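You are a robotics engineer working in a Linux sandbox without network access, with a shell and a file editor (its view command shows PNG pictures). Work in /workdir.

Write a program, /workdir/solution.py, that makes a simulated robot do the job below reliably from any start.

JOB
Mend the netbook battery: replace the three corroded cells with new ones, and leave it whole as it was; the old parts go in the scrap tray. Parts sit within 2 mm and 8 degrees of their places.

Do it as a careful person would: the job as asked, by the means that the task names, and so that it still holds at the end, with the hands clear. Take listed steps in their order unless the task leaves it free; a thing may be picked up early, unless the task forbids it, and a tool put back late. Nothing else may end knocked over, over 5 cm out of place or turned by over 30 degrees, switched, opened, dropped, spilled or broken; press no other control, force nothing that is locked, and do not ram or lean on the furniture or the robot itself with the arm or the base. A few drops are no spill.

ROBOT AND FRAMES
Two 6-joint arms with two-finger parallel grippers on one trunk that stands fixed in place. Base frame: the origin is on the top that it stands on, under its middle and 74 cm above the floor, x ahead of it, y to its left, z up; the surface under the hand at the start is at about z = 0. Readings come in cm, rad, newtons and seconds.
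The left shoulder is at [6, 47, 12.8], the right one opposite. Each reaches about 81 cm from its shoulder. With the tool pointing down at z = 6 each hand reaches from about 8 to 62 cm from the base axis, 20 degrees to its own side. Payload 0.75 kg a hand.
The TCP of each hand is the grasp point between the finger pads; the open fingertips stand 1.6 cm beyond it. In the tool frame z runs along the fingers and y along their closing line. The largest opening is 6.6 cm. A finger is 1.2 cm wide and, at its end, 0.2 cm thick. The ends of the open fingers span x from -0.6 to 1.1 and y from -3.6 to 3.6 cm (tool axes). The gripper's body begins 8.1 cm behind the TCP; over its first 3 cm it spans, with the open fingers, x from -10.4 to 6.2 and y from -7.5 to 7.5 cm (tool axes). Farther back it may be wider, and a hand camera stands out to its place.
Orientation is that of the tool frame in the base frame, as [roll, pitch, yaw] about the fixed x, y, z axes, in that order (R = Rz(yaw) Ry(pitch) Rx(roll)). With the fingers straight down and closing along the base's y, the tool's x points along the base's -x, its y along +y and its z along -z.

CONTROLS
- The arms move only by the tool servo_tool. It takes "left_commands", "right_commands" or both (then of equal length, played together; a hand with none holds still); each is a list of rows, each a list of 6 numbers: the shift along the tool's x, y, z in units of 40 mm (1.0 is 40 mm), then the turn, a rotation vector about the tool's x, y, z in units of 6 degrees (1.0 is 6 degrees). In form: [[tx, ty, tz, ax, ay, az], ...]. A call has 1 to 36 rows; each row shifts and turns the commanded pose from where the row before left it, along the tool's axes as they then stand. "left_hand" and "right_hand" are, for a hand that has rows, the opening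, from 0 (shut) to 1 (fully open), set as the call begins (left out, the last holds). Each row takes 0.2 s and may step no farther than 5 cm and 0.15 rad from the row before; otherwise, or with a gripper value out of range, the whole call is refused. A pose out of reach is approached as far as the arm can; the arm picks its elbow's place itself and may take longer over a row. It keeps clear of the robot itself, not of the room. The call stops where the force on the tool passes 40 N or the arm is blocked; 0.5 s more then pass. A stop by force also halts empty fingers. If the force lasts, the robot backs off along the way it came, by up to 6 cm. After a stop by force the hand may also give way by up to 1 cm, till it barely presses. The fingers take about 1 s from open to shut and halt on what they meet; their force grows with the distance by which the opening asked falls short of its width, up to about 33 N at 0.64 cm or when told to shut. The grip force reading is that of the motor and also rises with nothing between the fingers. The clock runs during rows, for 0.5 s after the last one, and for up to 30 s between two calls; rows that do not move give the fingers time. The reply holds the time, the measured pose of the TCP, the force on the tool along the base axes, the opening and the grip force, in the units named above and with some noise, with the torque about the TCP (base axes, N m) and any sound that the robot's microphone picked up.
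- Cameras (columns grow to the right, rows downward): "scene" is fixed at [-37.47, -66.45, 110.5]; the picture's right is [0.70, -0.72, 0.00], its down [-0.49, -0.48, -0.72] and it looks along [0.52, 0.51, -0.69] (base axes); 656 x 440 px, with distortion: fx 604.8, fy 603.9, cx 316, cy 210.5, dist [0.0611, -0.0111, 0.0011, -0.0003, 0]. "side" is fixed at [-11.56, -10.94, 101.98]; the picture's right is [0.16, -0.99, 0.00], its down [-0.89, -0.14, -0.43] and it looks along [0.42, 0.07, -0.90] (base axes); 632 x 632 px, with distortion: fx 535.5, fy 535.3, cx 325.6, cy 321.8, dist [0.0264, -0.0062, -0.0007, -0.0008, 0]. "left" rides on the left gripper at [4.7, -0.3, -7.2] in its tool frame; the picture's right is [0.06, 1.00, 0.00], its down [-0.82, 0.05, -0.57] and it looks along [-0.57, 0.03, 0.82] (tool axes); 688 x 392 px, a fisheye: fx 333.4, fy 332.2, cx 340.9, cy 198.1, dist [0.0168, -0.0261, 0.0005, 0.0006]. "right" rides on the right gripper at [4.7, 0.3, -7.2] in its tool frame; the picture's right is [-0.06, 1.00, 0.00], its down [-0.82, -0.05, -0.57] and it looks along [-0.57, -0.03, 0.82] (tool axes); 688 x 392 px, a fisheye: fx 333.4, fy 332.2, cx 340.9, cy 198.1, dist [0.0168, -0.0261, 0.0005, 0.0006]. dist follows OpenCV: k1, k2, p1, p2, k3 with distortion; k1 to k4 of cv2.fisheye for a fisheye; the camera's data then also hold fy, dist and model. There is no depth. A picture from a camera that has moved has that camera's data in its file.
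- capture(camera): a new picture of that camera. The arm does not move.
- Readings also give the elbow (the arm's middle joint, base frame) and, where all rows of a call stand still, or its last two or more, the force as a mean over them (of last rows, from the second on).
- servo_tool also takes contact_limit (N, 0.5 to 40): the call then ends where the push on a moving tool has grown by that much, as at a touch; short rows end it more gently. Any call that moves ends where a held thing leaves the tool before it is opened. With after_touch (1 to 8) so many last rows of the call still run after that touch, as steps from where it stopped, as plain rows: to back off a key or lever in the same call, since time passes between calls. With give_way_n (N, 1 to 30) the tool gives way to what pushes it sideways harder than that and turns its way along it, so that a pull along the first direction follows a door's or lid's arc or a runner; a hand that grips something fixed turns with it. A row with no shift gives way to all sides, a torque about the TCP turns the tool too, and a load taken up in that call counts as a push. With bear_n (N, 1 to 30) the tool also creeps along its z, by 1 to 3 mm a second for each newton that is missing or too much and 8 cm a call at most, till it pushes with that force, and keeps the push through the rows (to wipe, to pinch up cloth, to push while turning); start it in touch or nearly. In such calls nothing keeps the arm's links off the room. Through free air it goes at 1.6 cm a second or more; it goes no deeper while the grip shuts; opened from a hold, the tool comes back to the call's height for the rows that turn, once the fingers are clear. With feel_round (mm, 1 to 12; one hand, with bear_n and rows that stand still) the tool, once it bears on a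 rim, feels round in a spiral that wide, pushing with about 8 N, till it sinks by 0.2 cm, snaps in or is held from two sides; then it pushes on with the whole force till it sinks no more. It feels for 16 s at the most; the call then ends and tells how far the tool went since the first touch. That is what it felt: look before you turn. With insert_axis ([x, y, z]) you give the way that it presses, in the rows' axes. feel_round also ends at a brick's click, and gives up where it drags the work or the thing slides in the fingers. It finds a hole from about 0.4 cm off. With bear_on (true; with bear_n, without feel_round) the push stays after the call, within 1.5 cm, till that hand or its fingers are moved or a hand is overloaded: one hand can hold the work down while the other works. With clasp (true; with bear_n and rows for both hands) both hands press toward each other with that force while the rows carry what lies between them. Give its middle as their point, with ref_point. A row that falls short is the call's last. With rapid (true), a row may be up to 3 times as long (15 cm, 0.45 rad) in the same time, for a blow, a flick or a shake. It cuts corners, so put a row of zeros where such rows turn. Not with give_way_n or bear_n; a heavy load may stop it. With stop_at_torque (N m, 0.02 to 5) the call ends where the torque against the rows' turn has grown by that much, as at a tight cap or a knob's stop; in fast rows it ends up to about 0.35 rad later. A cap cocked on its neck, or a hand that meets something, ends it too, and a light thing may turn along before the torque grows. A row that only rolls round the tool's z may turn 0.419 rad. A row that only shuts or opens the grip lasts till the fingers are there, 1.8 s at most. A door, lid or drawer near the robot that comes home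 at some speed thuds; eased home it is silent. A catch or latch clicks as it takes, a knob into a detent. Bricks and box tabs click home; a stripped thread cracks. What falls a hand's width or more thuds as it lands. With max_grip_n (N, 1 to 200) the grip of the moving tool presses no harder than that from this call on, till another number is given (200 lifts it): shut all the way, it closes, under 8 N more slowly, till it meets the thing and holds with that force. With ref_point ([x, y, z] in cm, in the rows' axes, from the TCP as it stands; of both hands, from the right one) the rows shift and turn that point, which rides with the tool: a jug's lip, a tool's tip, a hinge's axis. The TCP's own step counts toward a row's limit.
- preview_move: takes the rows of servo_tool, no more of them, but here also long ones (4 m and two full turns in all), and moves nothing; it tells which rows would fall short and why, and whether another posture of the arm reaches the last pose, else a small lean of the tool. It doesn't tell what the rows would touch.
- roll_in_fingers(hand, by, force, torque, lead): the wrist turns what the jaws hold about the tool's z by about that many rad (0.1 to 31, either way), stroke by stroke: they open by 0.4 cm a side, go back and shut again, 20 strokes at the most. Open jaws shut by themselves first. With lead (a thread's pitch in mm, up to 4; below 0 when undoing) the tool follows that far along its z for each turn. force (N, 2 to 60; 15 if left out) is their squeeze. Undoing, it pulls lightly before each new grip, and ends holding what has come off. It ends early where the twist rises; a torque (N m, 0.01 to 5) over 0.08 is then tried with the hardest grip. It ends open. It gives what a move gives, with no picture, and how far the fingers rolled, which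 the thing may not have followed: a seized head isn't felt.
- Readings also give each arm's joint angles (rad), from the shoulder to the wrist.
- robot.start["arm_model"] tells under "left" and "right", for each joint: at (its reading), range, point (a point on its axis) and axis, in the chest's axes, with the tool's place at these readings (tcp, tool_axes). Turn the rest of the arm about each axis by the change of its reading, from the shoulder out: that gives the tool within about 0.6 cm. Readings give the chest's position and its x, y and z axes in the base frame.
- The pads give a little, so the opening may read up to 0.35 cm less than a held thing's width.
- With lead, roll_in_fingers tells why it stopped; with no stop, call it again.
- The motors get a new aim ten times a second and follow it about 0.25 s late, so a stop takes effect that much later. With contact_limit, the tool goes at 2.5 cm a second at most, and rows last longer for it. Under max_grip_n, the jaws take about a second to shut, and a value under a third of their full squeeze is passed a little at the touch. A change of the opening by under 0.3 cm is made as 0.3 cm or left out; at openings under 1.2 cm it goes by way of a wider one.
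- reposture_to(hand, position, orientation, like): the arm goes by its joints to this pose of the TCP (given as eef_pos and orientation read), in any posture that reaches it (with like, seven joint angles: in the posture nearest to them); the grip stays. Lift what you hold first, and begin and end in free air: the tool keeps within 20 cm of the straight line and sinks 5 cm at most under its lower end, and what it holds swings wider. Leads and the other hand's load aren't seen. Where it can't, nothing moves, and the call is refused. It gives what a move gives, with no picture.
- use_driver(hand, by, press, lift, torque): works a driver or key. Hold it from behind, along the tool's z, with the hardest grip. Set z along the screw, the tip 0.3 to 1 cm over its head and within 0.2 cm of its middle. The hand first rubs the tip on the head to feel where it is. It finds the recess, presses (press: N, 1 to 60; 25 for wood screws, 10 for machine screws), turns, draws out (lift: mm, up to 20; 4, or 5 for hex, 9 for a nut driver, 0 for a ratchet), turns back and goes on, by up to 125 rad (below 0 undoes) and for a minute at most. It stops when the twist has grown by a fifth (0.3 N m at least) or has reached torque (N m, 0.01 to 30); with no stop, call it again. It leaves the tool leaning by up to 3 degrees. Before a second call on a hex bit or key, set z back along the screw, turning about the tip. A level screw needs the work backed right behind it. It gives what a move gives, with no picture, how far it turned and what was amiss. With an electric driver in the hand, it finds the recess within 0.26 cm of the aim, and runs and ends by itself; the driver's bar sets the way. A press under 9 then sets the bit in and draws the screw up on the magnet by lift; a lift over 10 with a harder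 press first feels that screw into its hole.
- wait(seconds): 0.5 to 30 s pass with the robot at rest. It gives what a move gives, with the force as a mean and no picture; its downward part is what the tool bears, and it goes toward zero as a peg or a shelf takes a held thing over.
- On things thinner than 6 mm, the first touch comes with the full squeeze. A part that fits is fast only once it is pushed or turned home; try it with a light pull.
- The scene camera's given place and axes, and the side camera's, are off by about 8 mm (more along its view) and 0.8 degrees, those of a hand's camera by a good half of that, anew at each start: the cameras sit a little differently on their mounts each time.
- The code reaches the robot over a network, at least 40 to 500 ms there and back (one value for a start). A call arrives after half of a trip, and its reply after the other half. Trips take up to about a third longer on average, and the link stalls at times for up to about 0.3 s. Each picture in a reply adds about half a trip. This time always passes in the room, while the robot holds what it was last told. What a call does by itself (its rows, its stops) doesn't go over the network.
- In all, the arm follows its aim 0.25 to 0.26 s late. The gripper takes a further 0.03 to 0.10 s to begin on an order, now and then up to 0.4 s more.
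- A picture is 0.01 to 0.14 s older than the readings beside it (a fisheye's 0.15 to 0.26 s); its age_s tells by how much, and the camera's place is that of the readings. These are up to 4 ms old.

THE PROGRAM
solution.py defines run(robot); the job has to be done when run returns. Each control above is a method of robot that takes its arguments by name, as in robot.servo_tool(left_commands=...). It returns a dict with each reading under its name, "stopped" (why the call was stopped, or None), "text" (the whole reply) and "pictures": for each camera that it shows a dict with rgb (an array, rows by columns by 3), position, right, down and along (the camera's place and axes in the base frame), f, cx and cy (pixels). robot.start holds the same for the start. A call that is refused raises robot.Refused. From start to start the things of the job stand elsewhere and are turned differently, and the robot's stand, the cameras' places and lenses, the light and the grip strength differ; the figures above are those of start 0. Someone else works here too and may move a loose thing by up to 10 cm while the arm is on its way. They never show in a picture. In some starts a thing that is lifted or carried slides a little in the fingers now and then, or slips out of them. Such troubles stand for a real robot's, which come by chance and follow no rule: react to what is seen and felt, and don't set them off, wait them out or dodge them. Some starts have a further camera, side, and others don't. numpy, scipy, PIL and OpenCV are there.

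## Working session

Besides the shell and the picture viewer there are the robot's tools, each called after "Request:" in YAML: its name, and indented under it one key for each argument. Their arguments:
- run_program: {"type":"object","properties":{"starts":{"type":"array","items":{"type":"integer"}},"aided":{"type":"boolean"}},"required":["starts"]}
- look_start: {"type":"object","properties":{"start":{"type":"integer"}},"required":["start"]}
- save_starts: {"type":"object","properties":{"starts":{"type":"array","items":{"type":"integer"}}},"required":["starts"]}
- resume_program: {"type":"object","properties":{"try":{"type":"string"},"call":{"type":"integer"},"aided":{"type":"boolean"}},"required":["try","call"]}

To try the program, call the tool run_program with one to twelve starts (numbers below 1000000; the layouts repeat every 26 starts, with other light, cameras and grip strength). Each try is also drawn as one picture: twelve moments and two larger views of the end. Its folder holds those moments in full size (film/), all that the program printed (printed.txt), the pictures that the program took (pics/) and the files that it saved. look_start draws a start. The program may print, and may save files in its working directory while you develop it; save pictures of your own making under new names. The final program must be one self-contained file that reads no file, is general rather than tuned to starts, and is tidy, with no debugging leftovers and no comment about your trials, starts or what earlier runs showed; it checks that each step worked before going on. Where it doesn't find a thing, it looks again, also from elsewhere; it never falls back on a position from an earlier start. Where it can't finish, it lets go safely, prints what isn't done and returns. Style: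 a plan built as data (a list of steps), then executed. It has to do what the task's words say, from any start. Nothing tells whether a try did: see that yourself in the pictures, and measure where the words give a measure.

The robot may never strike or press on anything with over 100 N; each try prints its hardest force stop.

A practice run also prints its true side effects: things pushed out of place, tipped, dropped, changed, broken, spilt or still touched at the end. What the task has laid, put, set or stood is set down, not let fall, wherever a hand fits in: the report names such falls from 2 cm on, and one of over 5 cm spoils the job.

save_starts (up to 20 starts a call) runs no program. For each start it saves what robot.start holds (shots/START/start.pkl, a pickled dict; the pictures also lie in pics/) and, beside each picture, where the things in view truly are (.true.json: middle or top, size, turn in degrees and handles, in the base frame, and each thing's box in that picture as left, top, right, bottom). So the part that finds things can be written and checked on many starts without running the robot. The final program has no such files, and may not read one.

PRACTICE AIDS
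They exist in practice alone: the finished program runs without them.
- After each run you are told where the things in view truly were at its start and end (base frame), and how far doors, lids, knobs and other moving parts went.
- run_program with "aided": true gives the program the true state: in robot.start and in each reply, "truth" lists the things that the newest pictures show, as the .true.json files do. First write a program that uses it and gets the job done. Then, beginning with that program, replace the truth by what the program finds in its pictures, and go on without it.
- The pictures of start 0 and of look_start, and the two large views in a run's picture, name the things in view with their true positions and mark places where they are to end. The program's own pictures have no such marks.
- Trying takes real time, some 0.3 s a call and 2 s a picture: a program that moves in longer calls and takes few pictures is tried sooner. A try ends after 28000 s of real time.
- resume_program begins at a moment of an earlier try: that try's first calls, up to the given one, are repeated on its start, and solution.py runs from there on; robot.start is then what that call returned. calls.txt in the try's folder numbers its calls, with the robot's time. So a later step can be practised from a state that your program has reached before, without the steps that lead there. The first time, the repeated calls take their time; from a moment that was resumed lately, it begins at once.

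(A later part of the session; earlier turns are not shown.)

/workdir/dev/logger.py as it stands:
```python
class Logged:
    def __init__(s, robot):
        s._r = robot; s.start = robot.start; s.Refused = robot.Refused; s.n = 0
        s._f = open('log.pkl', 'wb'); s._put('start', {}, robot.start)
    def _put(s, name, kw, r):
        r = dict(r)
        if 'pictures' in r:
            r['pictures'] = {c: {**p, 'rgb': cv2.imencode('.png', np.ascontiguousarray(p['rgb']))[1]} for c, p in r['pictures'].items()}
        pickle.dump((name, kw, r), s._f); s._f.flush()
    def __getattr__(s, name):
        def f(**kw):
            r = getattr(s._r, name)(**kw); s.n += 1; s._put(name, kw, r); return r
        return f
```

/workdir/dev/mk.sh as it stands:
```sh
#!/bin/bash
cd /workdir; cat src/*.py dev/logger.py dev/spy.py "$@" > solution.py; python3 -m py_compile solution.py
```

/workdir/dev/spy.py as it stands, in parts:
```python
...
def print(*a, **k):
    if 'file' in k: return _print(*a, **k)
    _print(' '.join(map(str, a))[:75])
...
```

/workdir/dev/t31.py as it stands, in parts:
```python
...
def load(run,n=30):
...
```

Request:
run_program:
  starts: [376,377,378,379,380,381,382,383,384,385,386,387]

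```text
start 376: the program ran to its end; ended at 517 s after 292 calls; force stops 1, the hardest at 40 N; side effects: none; picture: runs/090_start376/film.png
truly, at the start (base frame, cm): green cell middle [44.4, 34.6, 0.9], turned -117.0 degrees; green cell middle [43.5, 15.3, 0.9], turned 133.0 degrees; green cell middle [39.5, 49.8, 0.9], turned -175.0 degrees; battery lid middle [30.6, 18.0, 2.2], turned -90.0 degrees; scrap tray top [32.2, -8.3, 0.4], turned -115.0 degrees; cell rest middle [32.6, 41.5, 0.7], turned -90.0 degrees; battery case middle [30.6, 18.0, 1.4], turned -90.0 degrees; battery leaflet middle [60.0, 11.1, 13.3], turned -95.0 degrees; scrap tray middle [32.2, -8.3, 1.2], turned -115.0 degrees
truly, at the end (base frame, cm): protection board middle [37.0, 24.8, 0.5], turned -90.0 degrees; green cell middle [30.9, 18.0, 1.2], turned -89.0 degrees; green cell middle [31.0, 11.1, 1.2], turned -89.0 degrees; green cell middle [39.7, 58.4, 0.9], turned 168.0 degrees; battery lid middle [23.9, 17.6, 1.3], turned -89.0 degrees; corroded cell middle [32.7, -8.7, 1.3], turned -114.0 degrees; corroded cell middle [36.6, -10.7, 1.3], turned -114.0 degrees; corroded cell middle [29.2, -7.0, 1.3], turned -115.0 degrees; scrap tray top [32.2, -8.3, 0.4], turned -115.0 degrees; cell rest middle [32.5, 41.3, 0.7], turned -90.0 degrees; battery case middle [30.9, 18.0, 1.4], turned -89.0 degrees; scrap tray middle [32.2, -8.3, 1.2], turned -115.0 degrees; battery leaflet middle [60.0, 11.1, 13.3], turned -95.0 degrees
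lay new cell 3 in, red end to plus: the new cell slipped out of the fingers
lay new cell 3 in, red end to plus: the arm was stopped on its way
lay new cell 3 in, red end to plus: the arm was stopped
lay new cell 3 in, red end to plus: the arm was stopped
lay new cell 3 in, red end to plus: the arm was stopped
lay new cell 3 in, red end to plus: the arm was stopped
Not done: lay new cell 3 in, red end to plus; put the board back; put the lid on; press the lid till it clicks; look the work over; take the hands away

start 377: the program ran to its end; ended at 545 s after 392 calls; force stops 0; side effects: none; picture: runs/090_start377/film.png
truly, at the start (base frame, cm): green cell middle [22.1, 45.5, 0.9], turned 42.0 degrees; green cell middle [21.8, 29.6, 0.9], turned -31.0 degrees; green cell middle [50.0, 34.1, 0.9], turned -162.0 degrees; battery lid middle [30.6, 18.0, 2.2], turned -90.0 degrees; scrap tray top [21.9, -6.6, 0.4], turned -101.0 degrees; cell rest middle [32.6, 41.5, 0.7], turned -90.0 degrees; battery case middle [30.6, 18.0, 1.4], turned -90.0 degrees
truly, at the end (base frame, cm): green cell middle [30.4, 24.4, 1.1], turned -90.0 degrees; green cell middle [30.5, 10.5, 1.2], turned -90.0 degrees; green cell middle [30.4, 17.5, 1.2], turned -90.0 degrees; battery lid middle [30.5, 17.5, 2.2], turned -90.0 degrees; corroded cell middle [21.5, -6.8, 1.3], turned -102.0 degrees; corroded cell middle [24.8, -7.3, 1.3], turned -102.0 degrees; corroded cell middle [18.6, -6.3, 1.3], turned -101.0 degrees; scrap tray top [21.6, -6.5, 0.4], turned -101.0 degrees; battery case middle [30.5, 17.5, 1.4], turned -90.0 degrees; cell rest middle [32.6, 41.5, 0.7], turned -90.0 degrees; scrap tray middle [21.6, -6.5, 1.2], turned -101.0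 degrees; battery leaflet middle [56.0, 6.8, 13.3], turned -104.0 degrees
put corroded cell 1 in the scrap tray: the corroded cell slipped out of the fingers
The battery is mended.

start 378: the program ran to its end; ended at 481 s after 345 calls; force stops 0; side effects: none; picture: runs/090_start378/film.png
truly, at the start (base frame, cm): green cell middle [23.7, 37.1, 0.9], turned -159.0 degrees; green cell middle [46.3, 10.9, 0.9], turned 86.0 degrees; green cell middle [42.6, 24.9, 0.9], turned 42.0 degrees; battery lid middle [35.6, 18.0, 2.2], turned -90.0 degrees; scrap tray top [42.4, -9.4, 0.4], turned -76.0 degrees; scrap tray middle [42.4, -9.4, 1.2], turned -76.0 degrees; battery case middle [35.6, 18.0, 1.4], turned -90.0 degrees; cell rest middle [37.6, 41.5, 0.7], turned -90.0 degrees; battery leaflet middle [66.3, 20.8, 13.3], turned -90.0 degrees
truly, at the end (base frame, cm): green cell middle [35.6, 24.3, 1.2], turned -90.0 degrees; green cell middle [35.6, 10.5, 1.2], turned -90.0 degrees; green cell middle [35.5, 17.5, 1.2], turned -90.0 degrees; battery lid middle [35.6, 17.4, 2.2], turned -90.0 degrees; corroded cell middle [47.6, -7.4, 1.3], turned -75.0 degrees; corroded cell middle [43.8, -7.9, 1.3], turned -74.0 degrees; corroded cell middle [39.8, -9.9, 1.3], turned -75.0 degrees; scrap tray top [42.6, -9.2, 0.4], turned -75.0 degrees; cell rest middle [37.6, 41.5, 0.7], turned -90.0 degrees; battery case middle [35.6, 17.4, 1.4], turned -90.0 degrees; scrap tray middle [42.6, -9.2, 1.2], turned -75.0 degrees; battery leaflet middle [66.3, 20.8, 13.3], turned -90.0 degrees
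The battery is mended.

start 379: the program ran to its end; ended at 551 s after 347 calls; force stops 0; side effects: none; picture: runs/090_start379/film.png
truly, at the start (base frame, cm): green cell middle [18.5, 8.5, 0.9], turned -12.0 degrees; green cell middle [26.7, 33.0, 0.9], turned -10.0 degrees; green cell middle [18.5, 32.3, 0.9], turned -161.0 degrees; battery lid middle [30.6, 18.0, 2.2], turned -90.0 degrees; scrap tray top [19.2, -1.9, 0.4], turned -84.0 degrees; cell rest middle [31.6, 41.3, 0.7], turned -112.0 degrees; battery leaflet middle [56.2, 27.8, 13.3], turned -95.0 degrees; battery case middle [30.6, 18.0, 1.4], turned -90.0 degrees
truly, at the end (base frame, cm): green cell middle [31.1, 10.4, 1.2], turned -90.0 degrees; green cell middle [31.0, 17.3, 1.1], turned -89.0 degrees; green cell middle [31.0, 24.2, 1.2], turned -89.0 degrees; battery lid middle [31.0, 17.3, 2.2], turned -89.0 degrees; corroded cell middle [18.9, -2.2, 1.3], turned 95.0 degrees; corroded cell middle [22.6, -1.6, 1.3], turned -85.0 degrees; corroded cell middle [15.5, -2.2, 1.3], turned 95.0 degrees; scrap tray top [19.2, -1.9, 0.4], turned -84.0 degrees; cell rest middle [31.6, 41.3, 0.7], turned -112.0 degrees; battery case middle [31.0, 17.3, 1.4], turned -89.0 degrees; battery leaflet middle [56.2, 27.8, 13.3], turned -95.0 degrees; scrap tray middle [19.2, -1.9, 1.2], turned -84.0 degrees
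The battery is mended.

start 380: the program ran to its end; ended at 479 s after 342 calls; force stops 0; side effects: none; picture: runs/090_start380/film.png
truly, at the start (base frame, cm): green cell middle [33.4, 24.2, 0.9], turned 54.0 degrees; green cell middle [4.5, 27.1, 0.9], turned -2.0 degrees; green cell middle [40.5, 44.1, 0.9], turned -45.0 degrees; battery lid middle [25.6, 18.0, 2.2], turned -90.0 degrees; scrap tray top [28.0, -10.9, 0.4], turned -116.0 degrees; cell rest middle [27.6, 41.5, 0.7], turned -90.0 degrees; battery case middle [25.6, 18.0, 1.4], turned -90.0 degrees; battery leaflet middle [56.5, 18.0, 13.3], turned -90.0 degrees; scrap tray middle [28.0, -10.9, 1.2], turned -116.0 degrees
truly, at the end (base frame, cm): green cell middle [25.8, 11.0, 1.2], turned -90.0 degrees; green cell middle [25.8, 17.9, 1.2], turned -90.0 degrees; green cell middle [25.9, 24.8, 1.2], turned -90.0 degrees; battery lid middle [25.8, 17.9, 2.2], turned -90.0 degrees; corroded cell middle [28.7, -11.2, 1.3], turned -115.0 degrees; corroded cell middle [32.8, -13.1, 1.3], turned -115.0 degrees; corroded cell middle [25.3, -9.6, 1.3], turned -116.0 degrees; scrap tray top [28.1, -10.8, 0.4], turned -116.0 degrees; cell rest middle [27.6, 41.5, 0.7], turned -90.0 degrees; battery case middle [25.8, 17.9, 1.4], turned -90.0 degrees; scrap tray middle [28.1, -10.8, 1.2], turned -116.0 degrees; battery leaflet middle [56.5, 18.0, 13.3], turned -90.0 degrees
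The battery is mended.

start 381: the program ran to its end; ended at 507 s after 337 calls; force stops 0; side effects: none; picture: runs/090_start381/film.png
truly, at the start (base frame, cm): green cell middle [46.4, 22.9, 0.9], turned -168.0 degrees; green cell middle [19.9, 31.9, 0.9], turned 137.0 degrees; green cell middle [44.7, 35.2, 0.9], turned -39.0 degrees; battery lid middle [35.6, 28.0, 2.2], turned -90.0 degrees; scrap tray top [34.7, 0.5, 0.4], turned -76.0 degrees; battery case middle [35.6, 28.0, 1.4], turned -90.0 degrees; cell rest middle [37.6, 51.5, 0.7], turned -90.0 degrees; battery leaflet middle [63.9, 15.2, 13.3], turned -88.0 degrees
truly, at the end (base frame, cm): green cell middle [35.4, 21.0, 1.2], turned -90.0 degrees; green cell middle [35.4, 34.7, 1.2], turned -89.0 degrees; green cell middle [35.4, 27.8, 1.2], turned -90.0 degrees; battery lid middle [35.4, 27.8, 2.2], turned -90.0 degrees; corroded cell middle [34.9, 0.5, 1.3], turned -77.0 degrees; corroded cell middle [37.7, 0.9, 1.3], turned -76.0 degrees; corroded cell middle [31.8, -0.4, 1.3], turned -76.0 degrees; scrap tray top [34.7, 0.5, 0.4], turned -76.0 degrees; battery case middle [35.4, 27.8, 1.4], turned -90.0 degrees; cell rest middle [37.6, 51.5, 0.7], turned -90.0 degrees; scrap tray middle [34.7, 0.5, 1.2], turned -76.0 degrees; battery leaflet middle [63.9, 15.2, 13.3], turned -88.0 degrees
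The battery is mended.

start 382: the program ran to its end; ended at 506 s after 348 calls; force stops 0; side effects: none; picture: runs/090_start382/film.png
truly, at the start (base frame, cm): green cell middle [6.7, 31.2, 0.9], turned 105.0 degrees; green cell middle [38.4, 44.6, 0.9], turned -111.0 degrees; green cell middle [13.0, 22.8, 0.9], turned 131.0 degrees; battery lid middle [25.6, 23.0, 2.2], turned -90.0 degrees; scrap tray top [29.6, -0.5, 0.4], turned -106.0 degrees; cell rest middle [27.6, 46.5, 0.7], turned -90.0 degrees; battery leaflet middle [55.4, 30.6, 13.3], turned -95.0 degrees; battery case middle [25.6, 23.0, 1.4], turned -90.0 degrees
truly, at the end (base frame, cm): green cell middle [25.7, 22.8, 1.2], turned -90.0 degrees; green cell middle [25.6, 29.7, 1.2], turned -90.0 degrees; green cell middle [25.7, 15.9, 1.2], turned -90.0 degrees; battery lid middle [25.7, 22.8, 2.2], turned -90.0 degrees; corroded cell middle [29.7, -0.5, 1.3], turned -106.0 degrees; corroded cell middle [32.5, -1.4, 1.3], turned -106.0 degrees; corroded cell middle [25.3, 1.1, 1.3], turned 73.0 degrees; scrap tray top [29.6, -0.5, 0.4], turned -106.0 degrees; battery case middle [25.7, 22.8, 1.4], turned -90.0 degrees; cell rest middle [27.6, 46.5, 0.7], turned -90.0 degrees; battery leaflet middle [55.4, 30.6, 13.3], turned -95.0 degrees; scrap tray middle [29.6, -0.5, 1.2], turned -106.0 degrees
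The battery is mended.

start 383: the program ran to its end; ended at 579 s after 350 calls; force stops 0; side effects: none; picture: runs/090_start383/film.png
truly, at the start (base frame, cm): green cell middle [37.3, 42.1, 0.9], turned -106.0 degrees; green cell middle [11.5, 34.3, 0.9], turned -135.0 degrees; green cell middle [34.9, 22.1, 0.9], turned 14.0 degrees; battery lid middle [25.6, 28.0, 2.2], turned -90.0 degrees; scrap tray top [21.4, 2.7, 0.4], turned -59.0 degrees; battery leaflet middle [52.9, 38.2, 13.3], turned -94.0 degrees; cell rest middle [27.6, 51.5, 0.7], turned -90.0 degrees; battery case middle [25.6, 28.0, 1.4], turned -90.0 degrees
truly, at the end (base frame, cm): green cell middle [25.4, 34.6, 1.2], turned -88.0 degrees; green cell middle [25.7, 27.6, 1.2], turned -88.0 degrees; green cell middle [25.9, 20.7, 1.2], turned -88.0 degrees; battery lid middle [25.7, 27.7, 2.2], turned -88.0 degrees; corroded cell middle [20.7, 3.5, 1.3], turned -69.0 degrees; corroded cell middle [24.4, 4.7, 1.3], turned 119.0 degrees; corroded cell middle [19.2, 1.3, 1.3], turned 122.0 degrees; scrap tray top [21.8, 3.0, 0.4], turned -58.0 degrees; battery case middle [25.7, 27.7, 1.4], turned -88.0 degrees; battery leaflet middle [52.9, 38.2, 13.3], turned -94.0 degrees; cell rest middle [27.6, 51.5, 0.7], turned -90.0 degrees; scrap tray middle [21.8, 3.0, 1.2], turned -58.0 degrees
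The battery is mended.

start 384: the program ran to its end; ended at 508 s after 354 calls; force stops 0; side effects: none; picture: runs/090_start384/film.png
truly, at the start (base frame, cm): green cell middle [43.4, 28.4, 0.9], turned 112.0 degrees; green cell middle [23.8, 32.4, 0.9], turned 176.0 degrees; green cell middle [22.6, 17.0, 0.9], turned 109.0 degrees; battery lid middle [35.6, 18.0, 2.2], turned -90.0 degrees; scrap tray top [40.3, -10.3, 0.4], turned -129.0 degrees; cell rest middle [37.6, 41.5, 0.7], turned -90.0 degrees; battery case middle [35.6, 18.0, 1.4], turned -90.0 degrees; scrap tray middle [40.3, -10.3, 1.2], turned -129.0 degrees; battery leaflet middle [65.7, 20.6, 13.3], turned -90.0 degrees
truly, at the end (base frame, cm): green cell middle [36.0, 17.3, 1.2], turned -90.0 degrees; green cell middle [36.1, 24.2, 1.2], turned -90.0 degrees; green cell middle [35.9, 10.4, 1.2], turned -91.0 degrees; battery lid middle [36.0, 17.3, 2.2], turned -90.0 degrees; corroded cell middle [42.2, -11.7, 1.3], turned -130.0 degrees; corroded cell middle [44.1, -12.7, 1.3], turned -126.0 degrees; corroded cell middle [36.9, -7.7, 1.3], turned -128.0 degrees; scrap tray top [40.2, -10.3, 0.4], turned -129.0 degrees; battery case middle [36.0, 17.3, 1.4], turned -90.0 degrees; cell rest middle [37.6, 41.5, 0.7], turned -90.0 degrees; scrap tray middle [40.2, -10.3, 1.2], turned -129.0 degrees; battery leaflet middle [65.7, 20.6, 13.3], turned -90.0 degrees
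lay new cell 3 in, red end to plus: the new cell is not where it was
The battery is mended.

start 385: the program ran to its end; ended at 462 s after 340 calls; force stops 0; side effects: none; picture: runs/090_start385/film.png
truly, at the start (base frame, cm): green cell middle [10.8, 31.2, 0.9], turned 0.0 degrees; green cell middle [12.9, 20.6, 0.9], turned -161.0 degrees; green cell middle [37.7, 26.2, 0.9], turned 78.0 degrees; battery lid middle [30.6, 18.0, 2.2], turned -90.0 degrees; scrap tray top [33.9, -11.3, 0.4], turned -96.0 degrees; scrap tray middle [33.9, -11.3, 1.2], turned -96.0 degrees; battery case middle [30.6, 18.0, 1.4], turned -90.0 degrees; cell rest middle [32.6, 41.5, 0.7], turned -90.0 degrees; battery leaflet middle [57.0, 14.4, 13.3], turned -92.0 degrees
truly, at the end (base frame, cm): green cell middle [30.3, 23.8, 1.2], turned -87.0 degrees; green cell middle [30.8, 16.9, 1.2], turned -87.0 degrees; green cell middle [31.0, 10.0, 1.1], turned -87.0 degrees; battery lid middle [30.7, 16.9, 2.2], turned -87.0 degrees; corroded cell middle [38.7, -12.0, 1.3], turned -96.0 degrees; corroded cell middle [33.6, -10.4, 1.3], turned -97.0 degrees; corroded cell middle [30.5, -11.0, 1.3], turned -96.0 degrees; scrap tray top [33.9, -11.5, 0.4], turned -96.0 degrees; cell rest middle [32.6, 41.5, 0.7], turned -90.0 degrees; battery case middle [30.7, 16.9, 1.4], turned -87.0 degrees; scrap tray middle [33.9, -11.5, 1.2], turned -96.0 degrees; battery leaflet middle [57.0, 14.4, 13.3], turned -92.0 degrees
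The battery is mended.

start 386: the program ran to its end; ended at 466 s after 348 calls; force stops 0; side effects: none; picture: runs/090_start386/film.png
truly, at the start (base frame, cm): green cell middle [45.6, 36.5, 0.9], turned -81.0 degrees; green cell middle [20.6, 41.4, 0.9], turned -119.0 degrees; green cell middle [39.6, 12.2, 0.9], turned -90.0 degrees; battery lid middle [30.6, 18.0, 2.2], turned -90.0 degrees; scrap tray top [24.6, -7.5, 0.4], turned -114.0 degrees; scrap tray middle [24.6, -7.5, 1.2], turned -114.0 degrees; battery case middle [30.6, 18.0, 1.4], turned -90.0 degrees; cell rest middle [32.6, 41.5, 0.7], turned -90.0 degrees; battery leaflet middle [58.0, 9.4, 13.3], turned -81.0 degrees
truly, at the end (base frame, cm): green cell middle [30.8, 16.6, 1.2], turned -88.0 degrees; green cell middle [30.7, 23.5, 1.2], turned -89.0 degrees; green cell middle [31.0, 9.8, 1.2], turned -89.0 degrees; battery lid middle [30.8, 16.7, 2.2], turned -89.0 degrees; corroded cell middle [25.0, -7.7, 1.3], turned -113.0 degrees; corroded cell middle [28.0, -9.0, 1.3], turned -113.0 degrees; corroded cell middle [21.9, -6.5, 1.3], turned -114.0 degrees; scrap tray top [24.9, -7.6, 0.4], turned -113.0 degrees; cell rest middle [32.6, 41.5, 0.7], turned -90.0 degrees; battery case middle [30.8, 16.7, 1.4], turned -89.0 degrees; scrap tray middle [24.9, -7.6, 1.2], turned -113.0 degrees; battery leaflet middle [58.0, 9.4, 13.3], turned -81.0 degrees
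The battery is mended.

start 387: the program ran to its end; ended at 635 s after 366 calls; force stops 0; side effects: none; picture: runs/090_start387/film.png
truly, at the start (base frame, cm): green cell middle [48.9, 52.4, 0.9], turned -119.0 degrees; green cell middle [43.7, 19.2, 0.9], turned 159.0 degrees; green cell middle [27.6, 11.2, 0.9], turned 9.0 degrees; battery lid middle [35.6, 18.0, 2.2], turned -90.0 degrees; scrap tray top [39.2, -8.7, 0.4], turned -129.0 degrees; cell rest middle [37.6, 41.5, 0.7], turned -90.0 degrees; battery case middle [35.6, 18.0, 1.4], turned -90.0 degrees; scrap tray middle [39.2, -8.7, 1.2], turned -129.0 degrees; battery leaflet middle [61.8, 23.7, 13.3], turned -83.0 degrees
truly, at the end (base frame, cm): green cell middle [35.7, 24.1, 1.2], turned -92.0 degrees; green cell middle [35.6, 17.3, 1.2], turned -91.0 degrees; green cell middle [35.5, 10.4, 1.2], turned -91.0 degrees; battery lid middle [35.5, 17.2, 2.2], turned -91.0 degrees; corroded cell middle [38.8, -9.7, 1.3], turned -45.0 degrees; corroded cell middle [36.5, -10.0, 1.3], turned -45.0 degrees; corroded cell middle [40.5, -7.4, 1.3], turned -39.0 degrees; scrap tray top [39.2, -8.7, 0.4], turned -129.0 degrees; battery case middle [35.5, 17.2, 1.4], turned -91.0 degrees; cell rest middle [37.6, 41.5, 0.7], turned -90.0 degrees; scrap tray middle [39.2, -8.7, 1.2], turned -129.0 degrees; battery leaflet middle [61.8, 23.7, 13.3], turned -83.0 degrees
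The battery is mended.
```

```bash
cd /workdir; sed -n '236,292p' runs/090_start376/calls.txt | awk '{printf "%s:%s:%s ", $1,$2,substr($4,1,3)}'; echo; ls runs/090_start376/pics | tail -32 | tr '\n' ' '; ls runs/090_start376/film; python3 - <<'E'
import cv2
im=cv2.imread('/workdir/runs/090_start376/film.png'); print(im.shape); cv2.imwrite('/workdir/view/a.png',im[400:])
E
```

```text
236:395.0:ser 237:397.4:ser 238:397.7:cap 239:400.1:ser 240:401.6:ser 241:403.2:ser 242:406.5:ser 243:406.8:cap 244:410.7:ser 245:411.0:cap 246:415.8:ser 247:416.1:cap 248:418.6:ser 249:420.4:ser 250:422.3:ser 251:422.6:cap 252:424.6:ser 253:426.4:ser 254:428.2:ser 255:430.6:ser 256:431.7:ser 257:434.1:ser 258:435.8:ser 259:440.5:ser 260:440.9:cap 261:445.9:ser 262:446.2:cap 263:448.6:ser 264:450.6:ser 265:452.8:ser 266:457.5:ser 267:457.8:cap 268:462.6:ser 269:462.9:cap 270:465.4:ser 271:467.6:ser 272:469.6:ser 273:470.0:cap 274:472.2:ser 275:474.6:ser 276:476.8:ser 277:481.6:ser 278:481.9:cap 279:486.9:ser 280:487.2:cap 281:489.3:ser 282:491.1:ser 283:495.8:ser 284:496.1:cap 285:501.1:ser 286:501.4:cap 287:503.8:ser 288:506.1:ser 289:508.2:ser 290:510.4:ser 291:511.9:ser 292:516.4:ser 
269_left.json 269_left.png 271_left.json 271_left.png 277_left.json 277_left.png 282_left.json 282_left.png 284_left.json 284_left.png 287_left.json 287_left.png 291_left.json 291_left.png 301_left.json 301_left.png 303_left.json 303_left.png 308_left.json 308_left.png 310_left.json 310_left.png 315_left.json 315_left.png 320_left.json 320_left.png 322_left.json 322_left.png 327_left.json 327_left.png 329_left.json 329_left.png 00_0s.png
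01_25s.png
02_57s.png
03_86s.png
04_111s.png
05_139s.png
06_173s.png
07_220s.png
08_271s.png
09_337s.png
10_416s.png
11_517s.png
(1000, 1280, 3)
```

View /workdir/view/a.png

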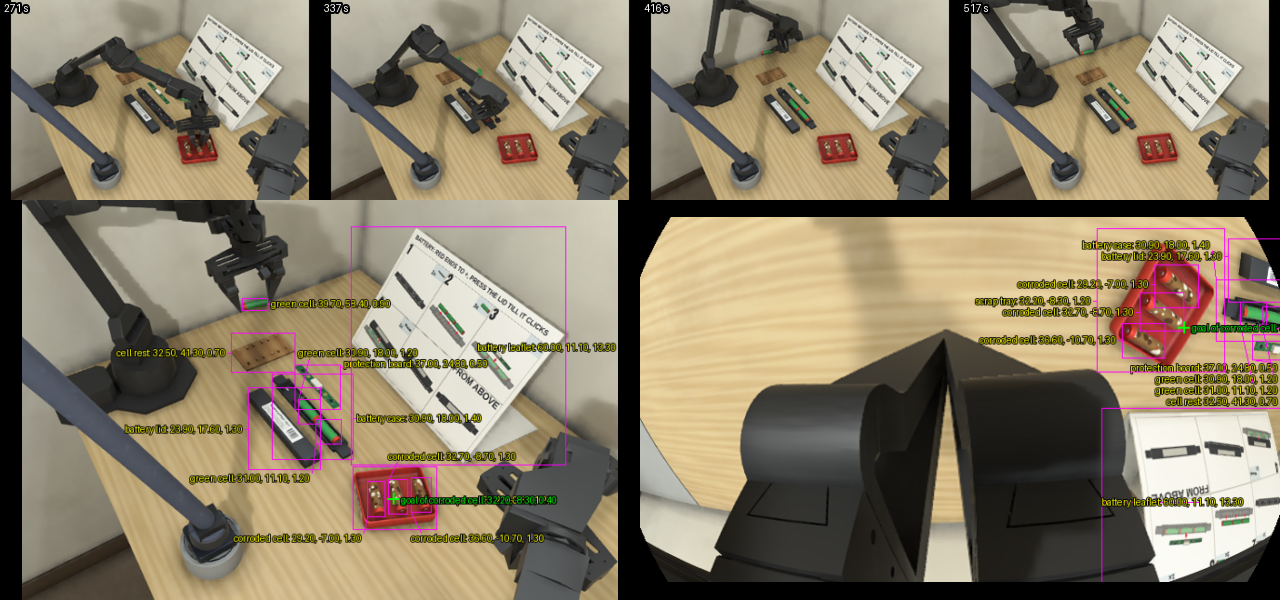

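```bash
cd /workdir; dev/mk.sh; cat > dev/t62.py <<'E'
import json,glob,numpy as np,cv2,re
fs=sorted(glob.glob('/workdir/runs/090_start376/pics/*_left.png'))[-17:]
ims=[]
for f in [fs[i] for i in (2,3,4,5,6,11)]:
    im=cv2.resize(cv2.imread(f),None,fx=.6,fy=.6); j=json.load(open(f[:-3]+'json')); print(f[-12:],np.round(j['position'],1),np.round(j['along'],2))
    cv2.putText(im,f[-12:-9],(3,12),0,.5,(0,0,255),1); ims.append(im)
cv2.imwrite('/workdir/view/a.png',np.vstack([np.hstack(ims[:3]),np.hstack(ims[3:])]))
E
python3 dev/t62.py
```

```text
271_left.png [35.4 47.  10.7] [ 0.54  0.3  -0.79]
277_left.png [35.5 47.  13.4] [ 0.54  0.3  -0.79]
282_left.png [36.3 37.  18.3] [-0.04  0.56 -0.83]
284_left.png [31.4  4.4 17.4] [-0.06  0.57 -0.82]
287_left.png [37.9 50.4 13.7] [ 0.3   0.57 -0.77]
310_left.png [38.  50.6 13.9] [ 0.29  0.59 -0.75]
```

View /workdir/view/a.png

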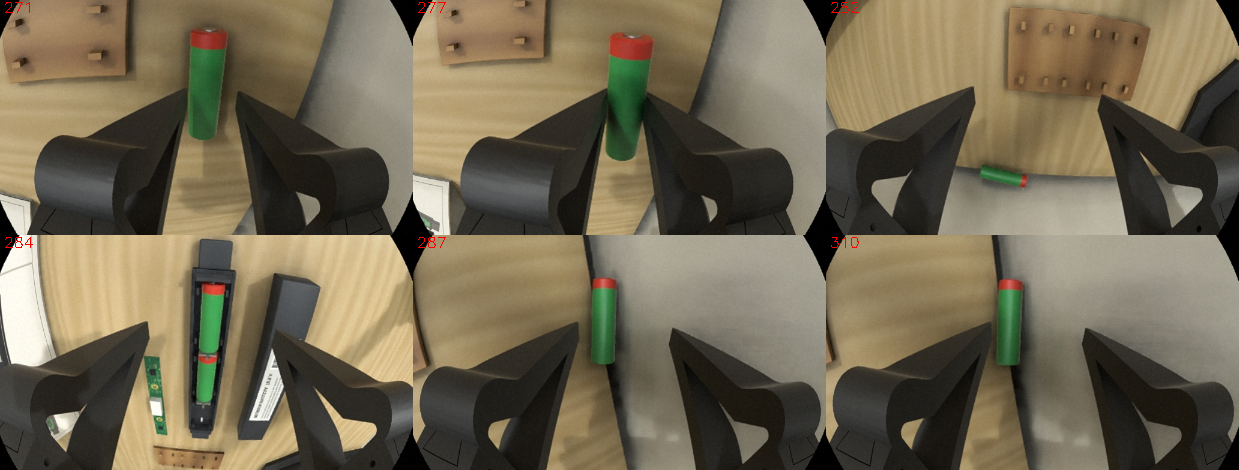

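Request:
run_program:
  starts: [376]

```text
start 376: the program ran to its end; ended at 567 s after 351 calls; force stops 0; side effects: none; picture: runs/091_start376/film.png
truly, at the start (base frame, cm): green cell middle [44.4, 34.6, 0.9], turned -117.0 degrees; green cell middle [43.5, 15.3, 0.9], turned 133.0 degrees; green cell middle [39.5, 49.8, 0.9], turned -175.0 degrees; battery lid middle [30.6, 18.0, 2.2], turned -90.0 degrees; scrap tray top [32.2, -8.3, 0.4], turned -115.0 degrees; cell rest middle [32.6, 41.5, 0.7], turned -90.0 degrees; battery case middle [30.6, 18.0, 1.4], turned -90.0 degrees; battery leaflet middle [60.0, 11.1, 13.3], turned -95.0 degrees; scrap tray middle [32.2, -8.3, 1.2], turned -115.0 degrees
truly, at the end (base frame, cm): green cell middle [31.0, 17.7, 1.2], turned -89.0 degrees; green cell middle [31.1, 10.9, 1.2], turned -89.0 degrees; green cell middle [31.0, 24.7, 1.2], turned -90.0 degrees; battery lid middle [31.0, 17.8, 2.2], turned -89.0 degrees; corroded cell middle [32.7, -8.8, 1.3], turned -115.0 degrees; corroded cell middle [35.7, -10.3, 1.3], turned -114.0 degrees; corroded cell middle [29.3, -7.0, 1.3], turned -116.0 degrees; scrap tray top [32.2, -8.3, 0.4], turned -115.0 degrees; battery case middle [31.0, 17.8, 1.4], turned -89.0 degrees; cell rest middle [32.6, 41.5, 0.7], turned -90.0 degrees; scrap tray middle [32.2, -8.3, 1.2], turned -115.0 degrees; battery leaflet middle [60.0, 11.1, 13.3], turned -95.0 degrees
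put the board back: the board is not where it was
The battery is mended.
```

```bash
cd /workdir; ls src; cat src/*.py | diff - dev/final_v2.py && echo same; wc -l src/*.py; ls runs | tail -5
```

```text
00_head.py
10_geometry.py
20_vision.py
25_hand.py
30_models.py
40_arm.py
50_table.py
60_worker.py
70_job.py
same
   13 src/00_head.py
   74 src/10_geometry.py
  287 src/20_vision.py
   40 src/25_hand.py
   93 src/30_models.py
  319 src/40_arm.py
  201 src/50_table.py
  469 src/60_worker.py
  404 src/70_job.py
 1900 total
090_start384
090_start385
090_start386
090_start387
091_start376
```

```bash
cd /workdir; cat src/00_head.py src/10_geometry.py src/40_arm.py
```

```text
"""Mends the netbook battery: three corroded cells go to the scrap tray and three new ones take their place.

The left hand does the work and finds everything with its own camera; the right hand holds the case down while
the lid is pulled off. PLAN, at the end, lists the steps. Lengths are in cm."""

import copy
from itertools import product

import cv2
import numpy as np
from scipy.optimize import least_squares
from scipy.spatial.transform import Rotation

# ---------------------------------------------------------------- geometry

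X, Y, Z = np.eye(3)
inv = np.linalg.inv
norm = np.linalg.norm


def turn(axis, degrees):
    return Rotation.from_rotvec(np.radians(degrees) * np.asarray(axis, float)).as_matrix()


def pose(R=np.eye(3), p=(0, 0, 0)):
    T = np.eye(4)
    T[:3, :3], T[:3, 3] = R, p
    return T


def shift(x=0.0, y=0.0, z=0.0):
    return pose(p=(x, y, z))


def flat(x, y, yaw, z=0.0):
    return pose(turn(Z, yaw), (x, y, z))


def from_twist(v):
    return pose(Rotation.from_rotvec(v[3:]).as_matrix(), v[:3])


def to_twist(T):
    return np.r_[T[:3, 3], Rotation.from_matrix(T[:3, :3]).as_rotvec()]


def apply(T, points):
    return np.asarray(points, float) @ T[:3, :3].T + T[:3, 3]


def unit(v):
    return v / (norm(v, axis=-1, keepdims=True) + 1e-12)


def yaw_of(T):
    return np.degrees(np.arctan2(T[1, 0], T[0, 0]))


def wrap(degrees, period=360.0):
    return (degrees + period / 2) % period - period / 2


def levelled(T):
    return flat(T[0, 3], T[1, 3], yaw_of(T), T[2, 3])


def slope_of(T):
    return np.degrees(np.arcsin(np.clip(T[2, 0], -1, 1)))


def unrolled(T):
    return levelled(T) @ pose(turn(Y, -slope_of(T)))


def raised(T, cm):
    return shift(z=cm) @ T


def apart(A, B):
    return norm(A[:2, 3] - B[:2, 3])


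def spread(cm, degrees):
    """Standard deviations of a pose, as a twist."""
    return np.r_[np.broadcast_to(cm, 3), np.radians(np.broadcast_to(degrees, 3))]


# ---------------------------------------------------------------- arms

JOINTS = [0, 1, 3, 4, 5, 6]  # the third entry of a joint list is not a joint on these arms
DOWN = np.diag([-1.0, 1.0, -1.0])
FULL_OPENING = 6.6
UPPER_ARM, WALL_GAP = 30.0, 7.8  # its length, and how far its top may swing out beside the shoulder
STRETCHED, WRIST_REACH = 0.3, 59.8  # the elbow's angle when all but straight, and the wrist's distance then
STIFFNESS = np.array([65.0, 260.0, 230.0, 18.0, 55.0, 15.0])  # N m per rad


class Trouble(Exception):
    """A step did not work."""


def grasp(point, yaw=0.0, lean=0.0, spin=0.0):
    """The tool pose that has the fingertips' middle at this point and the wrist leaning towards yaw.

    The camera stands out towards yaw + 180 degrees, unless spin turns the tool about its own axis."""
    R = turn(Z, yaw) @ turn(Y, lean) @ turn(Z, spin) @ DOWN
    return pose(R, np.asarray(point, float) - R @ TIP)


class Chain:
    """An arm's kinematics."""

    def __init__(self, model, chest):
        self.zero, self.range, points, axes = (np.array(model[k], float)[JOINTS]
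                                               for k in ("at", "range", "point", "axis"))
        self.points, self.axes = points + chest, unit(axes)
        self.tool = pose(Rotation.from_matrix(np.transpose(model["tool_axes"])).as_matrix(), model["tcp"] + chest)
        self.shoulder = self.points[1]
        self.roll_sign = np.sign(self.axes[5] @ self.tool[:3, 2])

    def forward(self, q):
        """The tool's pose, the Jacobian, and a point on each joint's axis."""
        turns = Rotation.from_rotvec(self.axes * (q - self.zero)[:, None]).as_matrix()
        T, axes, points = np.eye(4), [], []
        for R, axis, point in zip(turns, self.axes, self.points):
            axes.append(T[:3, :3] @ axis)
            points.append(apply(T, point))
            T = T @ pose(R, point - R @ point)
        T = T @ self.tool
        return T, np.vstack([np.cross(axes, T[:3, 3] - points).T, np.transpose(axes)]), np.array(points)

    def corrected(self, errors):
        """This chain with an offset in each joint and a twist at the tool."""
        chain = copy.copy(self)
        chain.zero, chain.tool = self.zero - errors[:6], self.tool @ from_twist(errors[6:12])
        return chain

    def solve(self, target, q=None):
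        """Joint angles for a tool pose, near q or else with the elbow up; None if there are none."""
        fresh = q is None
        if fresh:
            out = target[:3, 3] - 20 * target[:3, 2] - self.shoulder
            q = np.array([self.axes[0, 2] * np.arctan2(out[1], out[0]), 0.2, 1.7, 0.0, 1.2, 0.0])
            q[5] = self.roll_sign * np.radians(yaw_of(inv(self.forward(q)[0]) @ target))
        for _ in range(30):
            T, J, _ = self.forward(q)
            error = np.r_[target[:3, 3] - T[:3, 3], Rotation.from_matrix(target[:3, :3] @ T[:3, :3].T).as_rotvec()]
            if np.abs(error).max() < 1e-4:
                return np.r_[q[:5], wrap(q[5], 2 * np.pi)] if fresh else q
            step = np.linalg.lstsq(J, error, rcond=None)[0]
            q = q + step / max(1.0, np.abs(step).max() / 0.4)
        return None

    def room(self, q):
        """How far these angles stay from the joints' ends, a stretched elbow, a straight wrist and the side wall."""
        if q is None:
            return -np.inf
        swing = UPPER_ARM * np.sin(q[1]) * np.sin(self.axes[0, 2] * q[0]) * np.sign(self.shoulder[1])
        return min((q - self.range[:, 0]).min(), (self.range[:, 1] - q).min(), q[2] - STRETCHED,
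                   q[4] - 0.15, (WALL_GAP - swing) / 8)

    def path(self, q, target, cm, degrees):
        """Joint angles along a straight line to the target, with the wrist rolling the way it can."""
        end = self.solve(target)
        if self.room(end) < 0.01:
            raise Trouble("a pose is out of reach")
        first, last = (self.forward(np.r_[a[:5], 0.0])[0] for a in (q, end))
        start = self.forward(q)[0]
        swing = Rotation.from_matrix(first[:3, :3].T @ last[:3, :3]).as_rotvec()
        roll = self.roll_sign * (end[5] - q[5])
        angle = np.degrees(norm(swing + roll * Z))
        count = int(max(norm(target[:3, 3] - start[:3, 3]) / cm, angle / degrees)) + 1
        path = []
        for t in np.arange(1, count + 1) / count:
            R = first[:3, :3] @ Rotation.from_rotvec(t * swing).as_matrix()
            R = R @ turn(Z, np.degrees(self.roll_sign * q[5] + t * roll))
            q_next = self.solve(pose(R, (1 - t) * start[:3, 3] + t * target[:3, 3]), path[-1] if path else q)
            if q_next is None:
                raise Trouble("the way to a pose is out of reach")
            path.append(q_next)
        return path


class Arm:
    """One arm and its camera.

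    motors is the chain as the readings give it, body the chain as it truly is. A running estimate of
    each joint's sag and friction lets a move land on its target."""

    def __init__(self, robot, readings, sounds, side):
        self.robot, self.readings, self.sounds, self.side = robot, readings, sounds, side
        self.motors = self.body = Chain(readings["arm_model"][side], np.array(readings["chest position"]))
        self.aim = self.read_pose
        self.lag = np.c_[np.zeros(6), [2, 12, 9, 3, 4, 3]] * 1e-3
        self.lag_cov = np.tile(np.diag([6e-3, 1.5e-3]) ** 2, (6, 1, 1))
        view = View(readings["pictures"][side])
        self.gain = view.balance()
        self.stated_mount = self.mount = inv(self.read_pose) @ view.T
        self.mount_readings, self.stops, self.other = [], [], None

    def reading(self, name):
        return np.array(self.readings[f"{self.side}_{name}"], float)

    @property
    def read_pose(self):
        return pose(Rotation.from_euler("xyz", self.reading("orientation")).as_matrix(), self.reading("eef_pos"))

    def angles(self, read_pose):
        q = self.reading("joint angles")[JOINTS]
        solved = self.motors.solve(read_pose, q)
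        return q if solved is None else solved

    @property
    def q(self):
        return self.angles(self.read_pose)

    @property
    def pose(self):
        return self.body.forward(self.q)[0]

    @property
    def opening(self):
        return float(self.reading("opening"))

    def listen(self, reply):
        self.sounds += [text for text in reply.get("text", "").splitlines() if text.startswith("heard")]
        return reply

    def reaches(self, *targets, margin=0.08):
        return all(self.body.room(self.body.solve(target)) > margin for target in targets)

    def order(self, control, **arguments):
        """Calls a control that moves the arm; tells whether the move was made in full."""
        try:
            reply = control(**arguments)
        except self.robot.Refused as refusal:
            self.aim = self.read_pose
            raise Trouble(f"a move was refused: {refusal}")
        self.readings.update(self.listen(reply))
        if reply["stopped"]:
            self.other.aim = self.other.read_pose  # a stop lets both hands go slack
        if reply["stopped"] or "out of reach" in reply["text"]:
            if "left the tool" not in str(reply["stopped"]):  # a slip tells of no obstacle
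                self.stops.append(self.pose)
            self.aim = self.read_pose
            return False
        return True

    def play(self, aims, opening=None, **options):
        """Leads the commanded pose through these poses; tells whether all rows were played."""
        if opening is not None:
            options[self.side + "_hand"] = float(np.clip(opening / FULL_OPENING, 0, 1))
        rows = []
        for aim in aims:
            twist = to_twist(inv(self.aim) @ aim)
            parts = int(max(norm(twist[:3]) / 4.8, norm(twist[3:]) / 0.145)) + 1
            for i in range(parts):
                back = Rotation.from_rotvec(-twist[3:] * i / parts)
                row = np.r_[back.apply(twist[:3]) / 4, np.degrees(twist[3:]) / 6] / parts
                rows.append(np.round(row, 7).tolist())
            self.aim = aim
        return all(self.order(self.robot.servo_tool, **{self.side + "_commands": rows[i:i + 36]}, **options)
                   for i in range(0, len(rows), 36))

    def unstretch(self):
        """Bends a stretched elbow by the joints, and again if it has given way to the wrong side."""
        for _ in range(10):
            q = self.reading("joint angles")[JOINTS]
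            if q[2] > STRETCHED:
                return
            q += (0, -0.45, 0.8, 0, -0.35, 0)
            self.play([self.read_pose])
            self.aim = self.motors.forward(q)[0]
            self.order(self.robot.reposture_to, hand=self.side, position=self.aim[:3, 3].tolist(),
                       orientation=Rotation.from_matrix(self.aim[:3, :3]).as_euler("xyz").tolist(),
                       like=np.insert(q, 2, 0.0).tolist())
        raise Trouble(f"the {self.side} elbow does not bend")

    def move(self, *targets, cm=3.0, degrees=7.0, rest=2, free=True, **options):
        """Moves along straight lines through the targets; free says that nothing is touched on the way."""
        path, aims, sense = [self.q], [], np.zeros(6)
        for target in targets:
            path += self.body.path(path[-1], target, cm, degrees)
        for before, q in zip(path, path[1:]):
            sense = np.clip(sense + (q - before) / 0.002, -1, 1)
            aimed = q + self.lag[:, 0] + sense * self.lag[:, 1]
            aims.append(self.motors.forward(aimed)[0])
        whole = self.play(aims + aims[-1:] * rest, **options)
        if whole and free:
            self.learn(aimed - self.q, sense, min(norm(path[-1] - path[0]), 1.0))
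        return whole

    def settle(self, target, within=0.15, **options):
        """Moves to a target near by, and once or twice more if it lands off it."""
        for _ in range(3):
            if not self.move(target, cm=1.0, **options):
                return False
            if norm(self.error(target)[:3]) < within:
                break
        return True

    def line_up(self, target, point):
        """Turns the wrist till the shoulder alone can lower a point on the tool on to its place at the target.

        The joints stick and slip, so a small correction is made as a hop away and back."""
        hopped = np.zeros(3, bool)
        for _ in range(10):
            q, aimed = self.q, self.angles(self.aim)
            T, J, _ = self.body.forward(q)
            J[:3] += np.cross(J[3:].T, T[:3, :3] @ point).T
            step = np.linalg.solve(J[np.ix_([0, 1, 2, 5], [1, 3, 4, 5])], self.error(target, point)[[0, 1, 2, 5]])[1:]
            off = np.abs(step) > (0.002, 0.002, 0.005)
            if not off.any():
                break
            first = q[3:] + step + self.lag[3:, 0] - 0.5 * self.lag[3:, 1]
            aimed[3:] = np.where(off, np.where(hopped, aimed[3:] + 0.7 * step, first), aimed[3:])
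            hopped |= off
            away = aimed + 0.02 * np.r_[0, 0, 0, off]
            if not self.play([self.motors.forward(a)[0] for a in (away, away, aimed, aimed)]):
                return False
        return True

    def sink(self, z):
        """Lowers the TCP to this height on the shoulder alone; the other joints stay stuck and keep it in line."""
        q, aimed = self.q, self.angles(self.aim)
        T, J, _ = self.body.forward(q)
        step = (z - T[2, 3]) / J[2, 1]
        change = (q[1] + step + self.lag[1, 0] + np.sign(step) * self.lag[1, 1] - aimed[1]) * np.eye(6)[1]
        return self.play([self.motors.forward(aimed + t * change)[0] for t in (0.25, 0.5, 0.75, 1, 1)])

    def error(self, target, point=TIP):
        """The shift of a point on the tool, and the turn, that are missing to the target."""
        T = self.pose
        return np.r_[apply(target, point) - apply(T, point), to_twist(target @ inv(T))[3:]]

    def learn(self, lag, sense, travel):
        for j in range(6):
            cov = self.lag_cov[j] + np.diag([0.7e-3 + 8e-3 * travel, 0.5e-3 * travel]) ** 2
            h = np.array([1.0, sense[j]])
            noise = 2.5e-3 + (1 - abs(sense[j])) * self.lag[j, 1]
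            gain = cov @ h / (h @ cov @ h + noise ** 2)
            self.lag[j] += gain * np.clip(lag[j] - h @ self.lag[j], -0.02, 0.02)
            self.lag[j, 1] = np.clip(self.lag[j, 1], 1e-3, 25e-3)
            self.lag_cov[j] = cov - np.outer(gain, h @ cov)

    def push(self, force, rows=2):
        """Shifts the commanded pose by what makes the soft joints push with that much more force.

        Tells whether the push lasts: a jolt can let both hands go slack without a reported stop."""
        q, aimed = self.q, self.angles(self.aim)
        bearing = [arm for arm in (self, self.other) if arm.reading("contact_force")[2] > 15]
        step = self.body.forward(q)[1][:3].T @ force / 100 / STIFFNESS
        whole = self.play([self.motors.forward(aimed + step * (i + 1) / rows)[0] for i in range(rows)])
        if any(arm.reading("contact_force")[2] < 5 for arm in bearing):
            self.aim, self.other.aim = self.read_pose, self.other.read_pose
            return False
        return whole

    def grip(self, opening, rows=1, **options):
        self.play([self.aim] * rows, opening, **options)
        return self.opening

    def look(self):
        view = View(self.listen(self.robot.capture(camera=self.side))["pictures"][self.side])
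        # The arm may have crept on since its last reading; the camera's stated pose tells where to.
        self.mount_readings.append(to_twist(inv(self.read_pose @ self.stated_mount) @ view.T))
        usual = self.stated_mount @ from_twist(np.median(self.mount_readings, axis=0))
        view.q, view.opening = self.angles(view.T @ inv(usual)), self.opening
        self.place(view)
        self.gain = view.balance(self.gain)
        return view

    def place(self, view):
        """Gives a picture the camera's pose, and the fingers' outline, as they are now known."""
        view.tool = self.body.forward(view.q)[0]
        view.T = view.tool @ self.mount
        view.hidden = finger_mask(view, self.mount, view.opening)

    def fit_camera(self, views):
        """Finds how the camera sits on the hand from the clearest of these pictures of the open fingers."""
        for view in views:
            view.hidden = np.zeros_like(view.hidden)
        mount, share = max((fit_mount(view, self.stated_mount) for view in views), key=lambda fit: fit[1])
        if share < 0.6:
            raise Trouble(f"the {self.side} camera does not show its fingers")
        self.mount = mount
        for view in views:
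            self.place(view)

    def calibrate(self, sightings, place, known):
        """Finds the arm's errors from (view, fit) pairs of one thing that lies flat at about this place.

        Returns the thing's place and how badly the pairs agree, in standard deviations."""
        scale = np.r_[np.radians([1, 1, 1, 3, 3, 3]), spread(0.1, 0.3), np.array([1, 1, 2]) * (0.1 if known else 5)]
        weights = [np.linalg.cholesky(inv(fit.cov + np.diag(spread(0.03, 0.08) ** 2))).T for _, fit in sightings]

        def misfit(x):
            body, back = self.motors.corrected(x * scale), inv(place @ flat(*(x * scale)[12:]))
            return np.concatenate([x] + [w @ to_twist(back @ body.forward(view.q)[0] @ self.mount @ fit.T)
                                         for w, (view, fit) in zip(weights, sightings)])

        x = least_squares(misfit, np.zeros(15)).x
        self.body = self.motors.corrected(x * scale)
        return place @ flat(*(x * scale)[12:]), np.sqrt(np.mean(misfit(x)[15:] ** 2))
```

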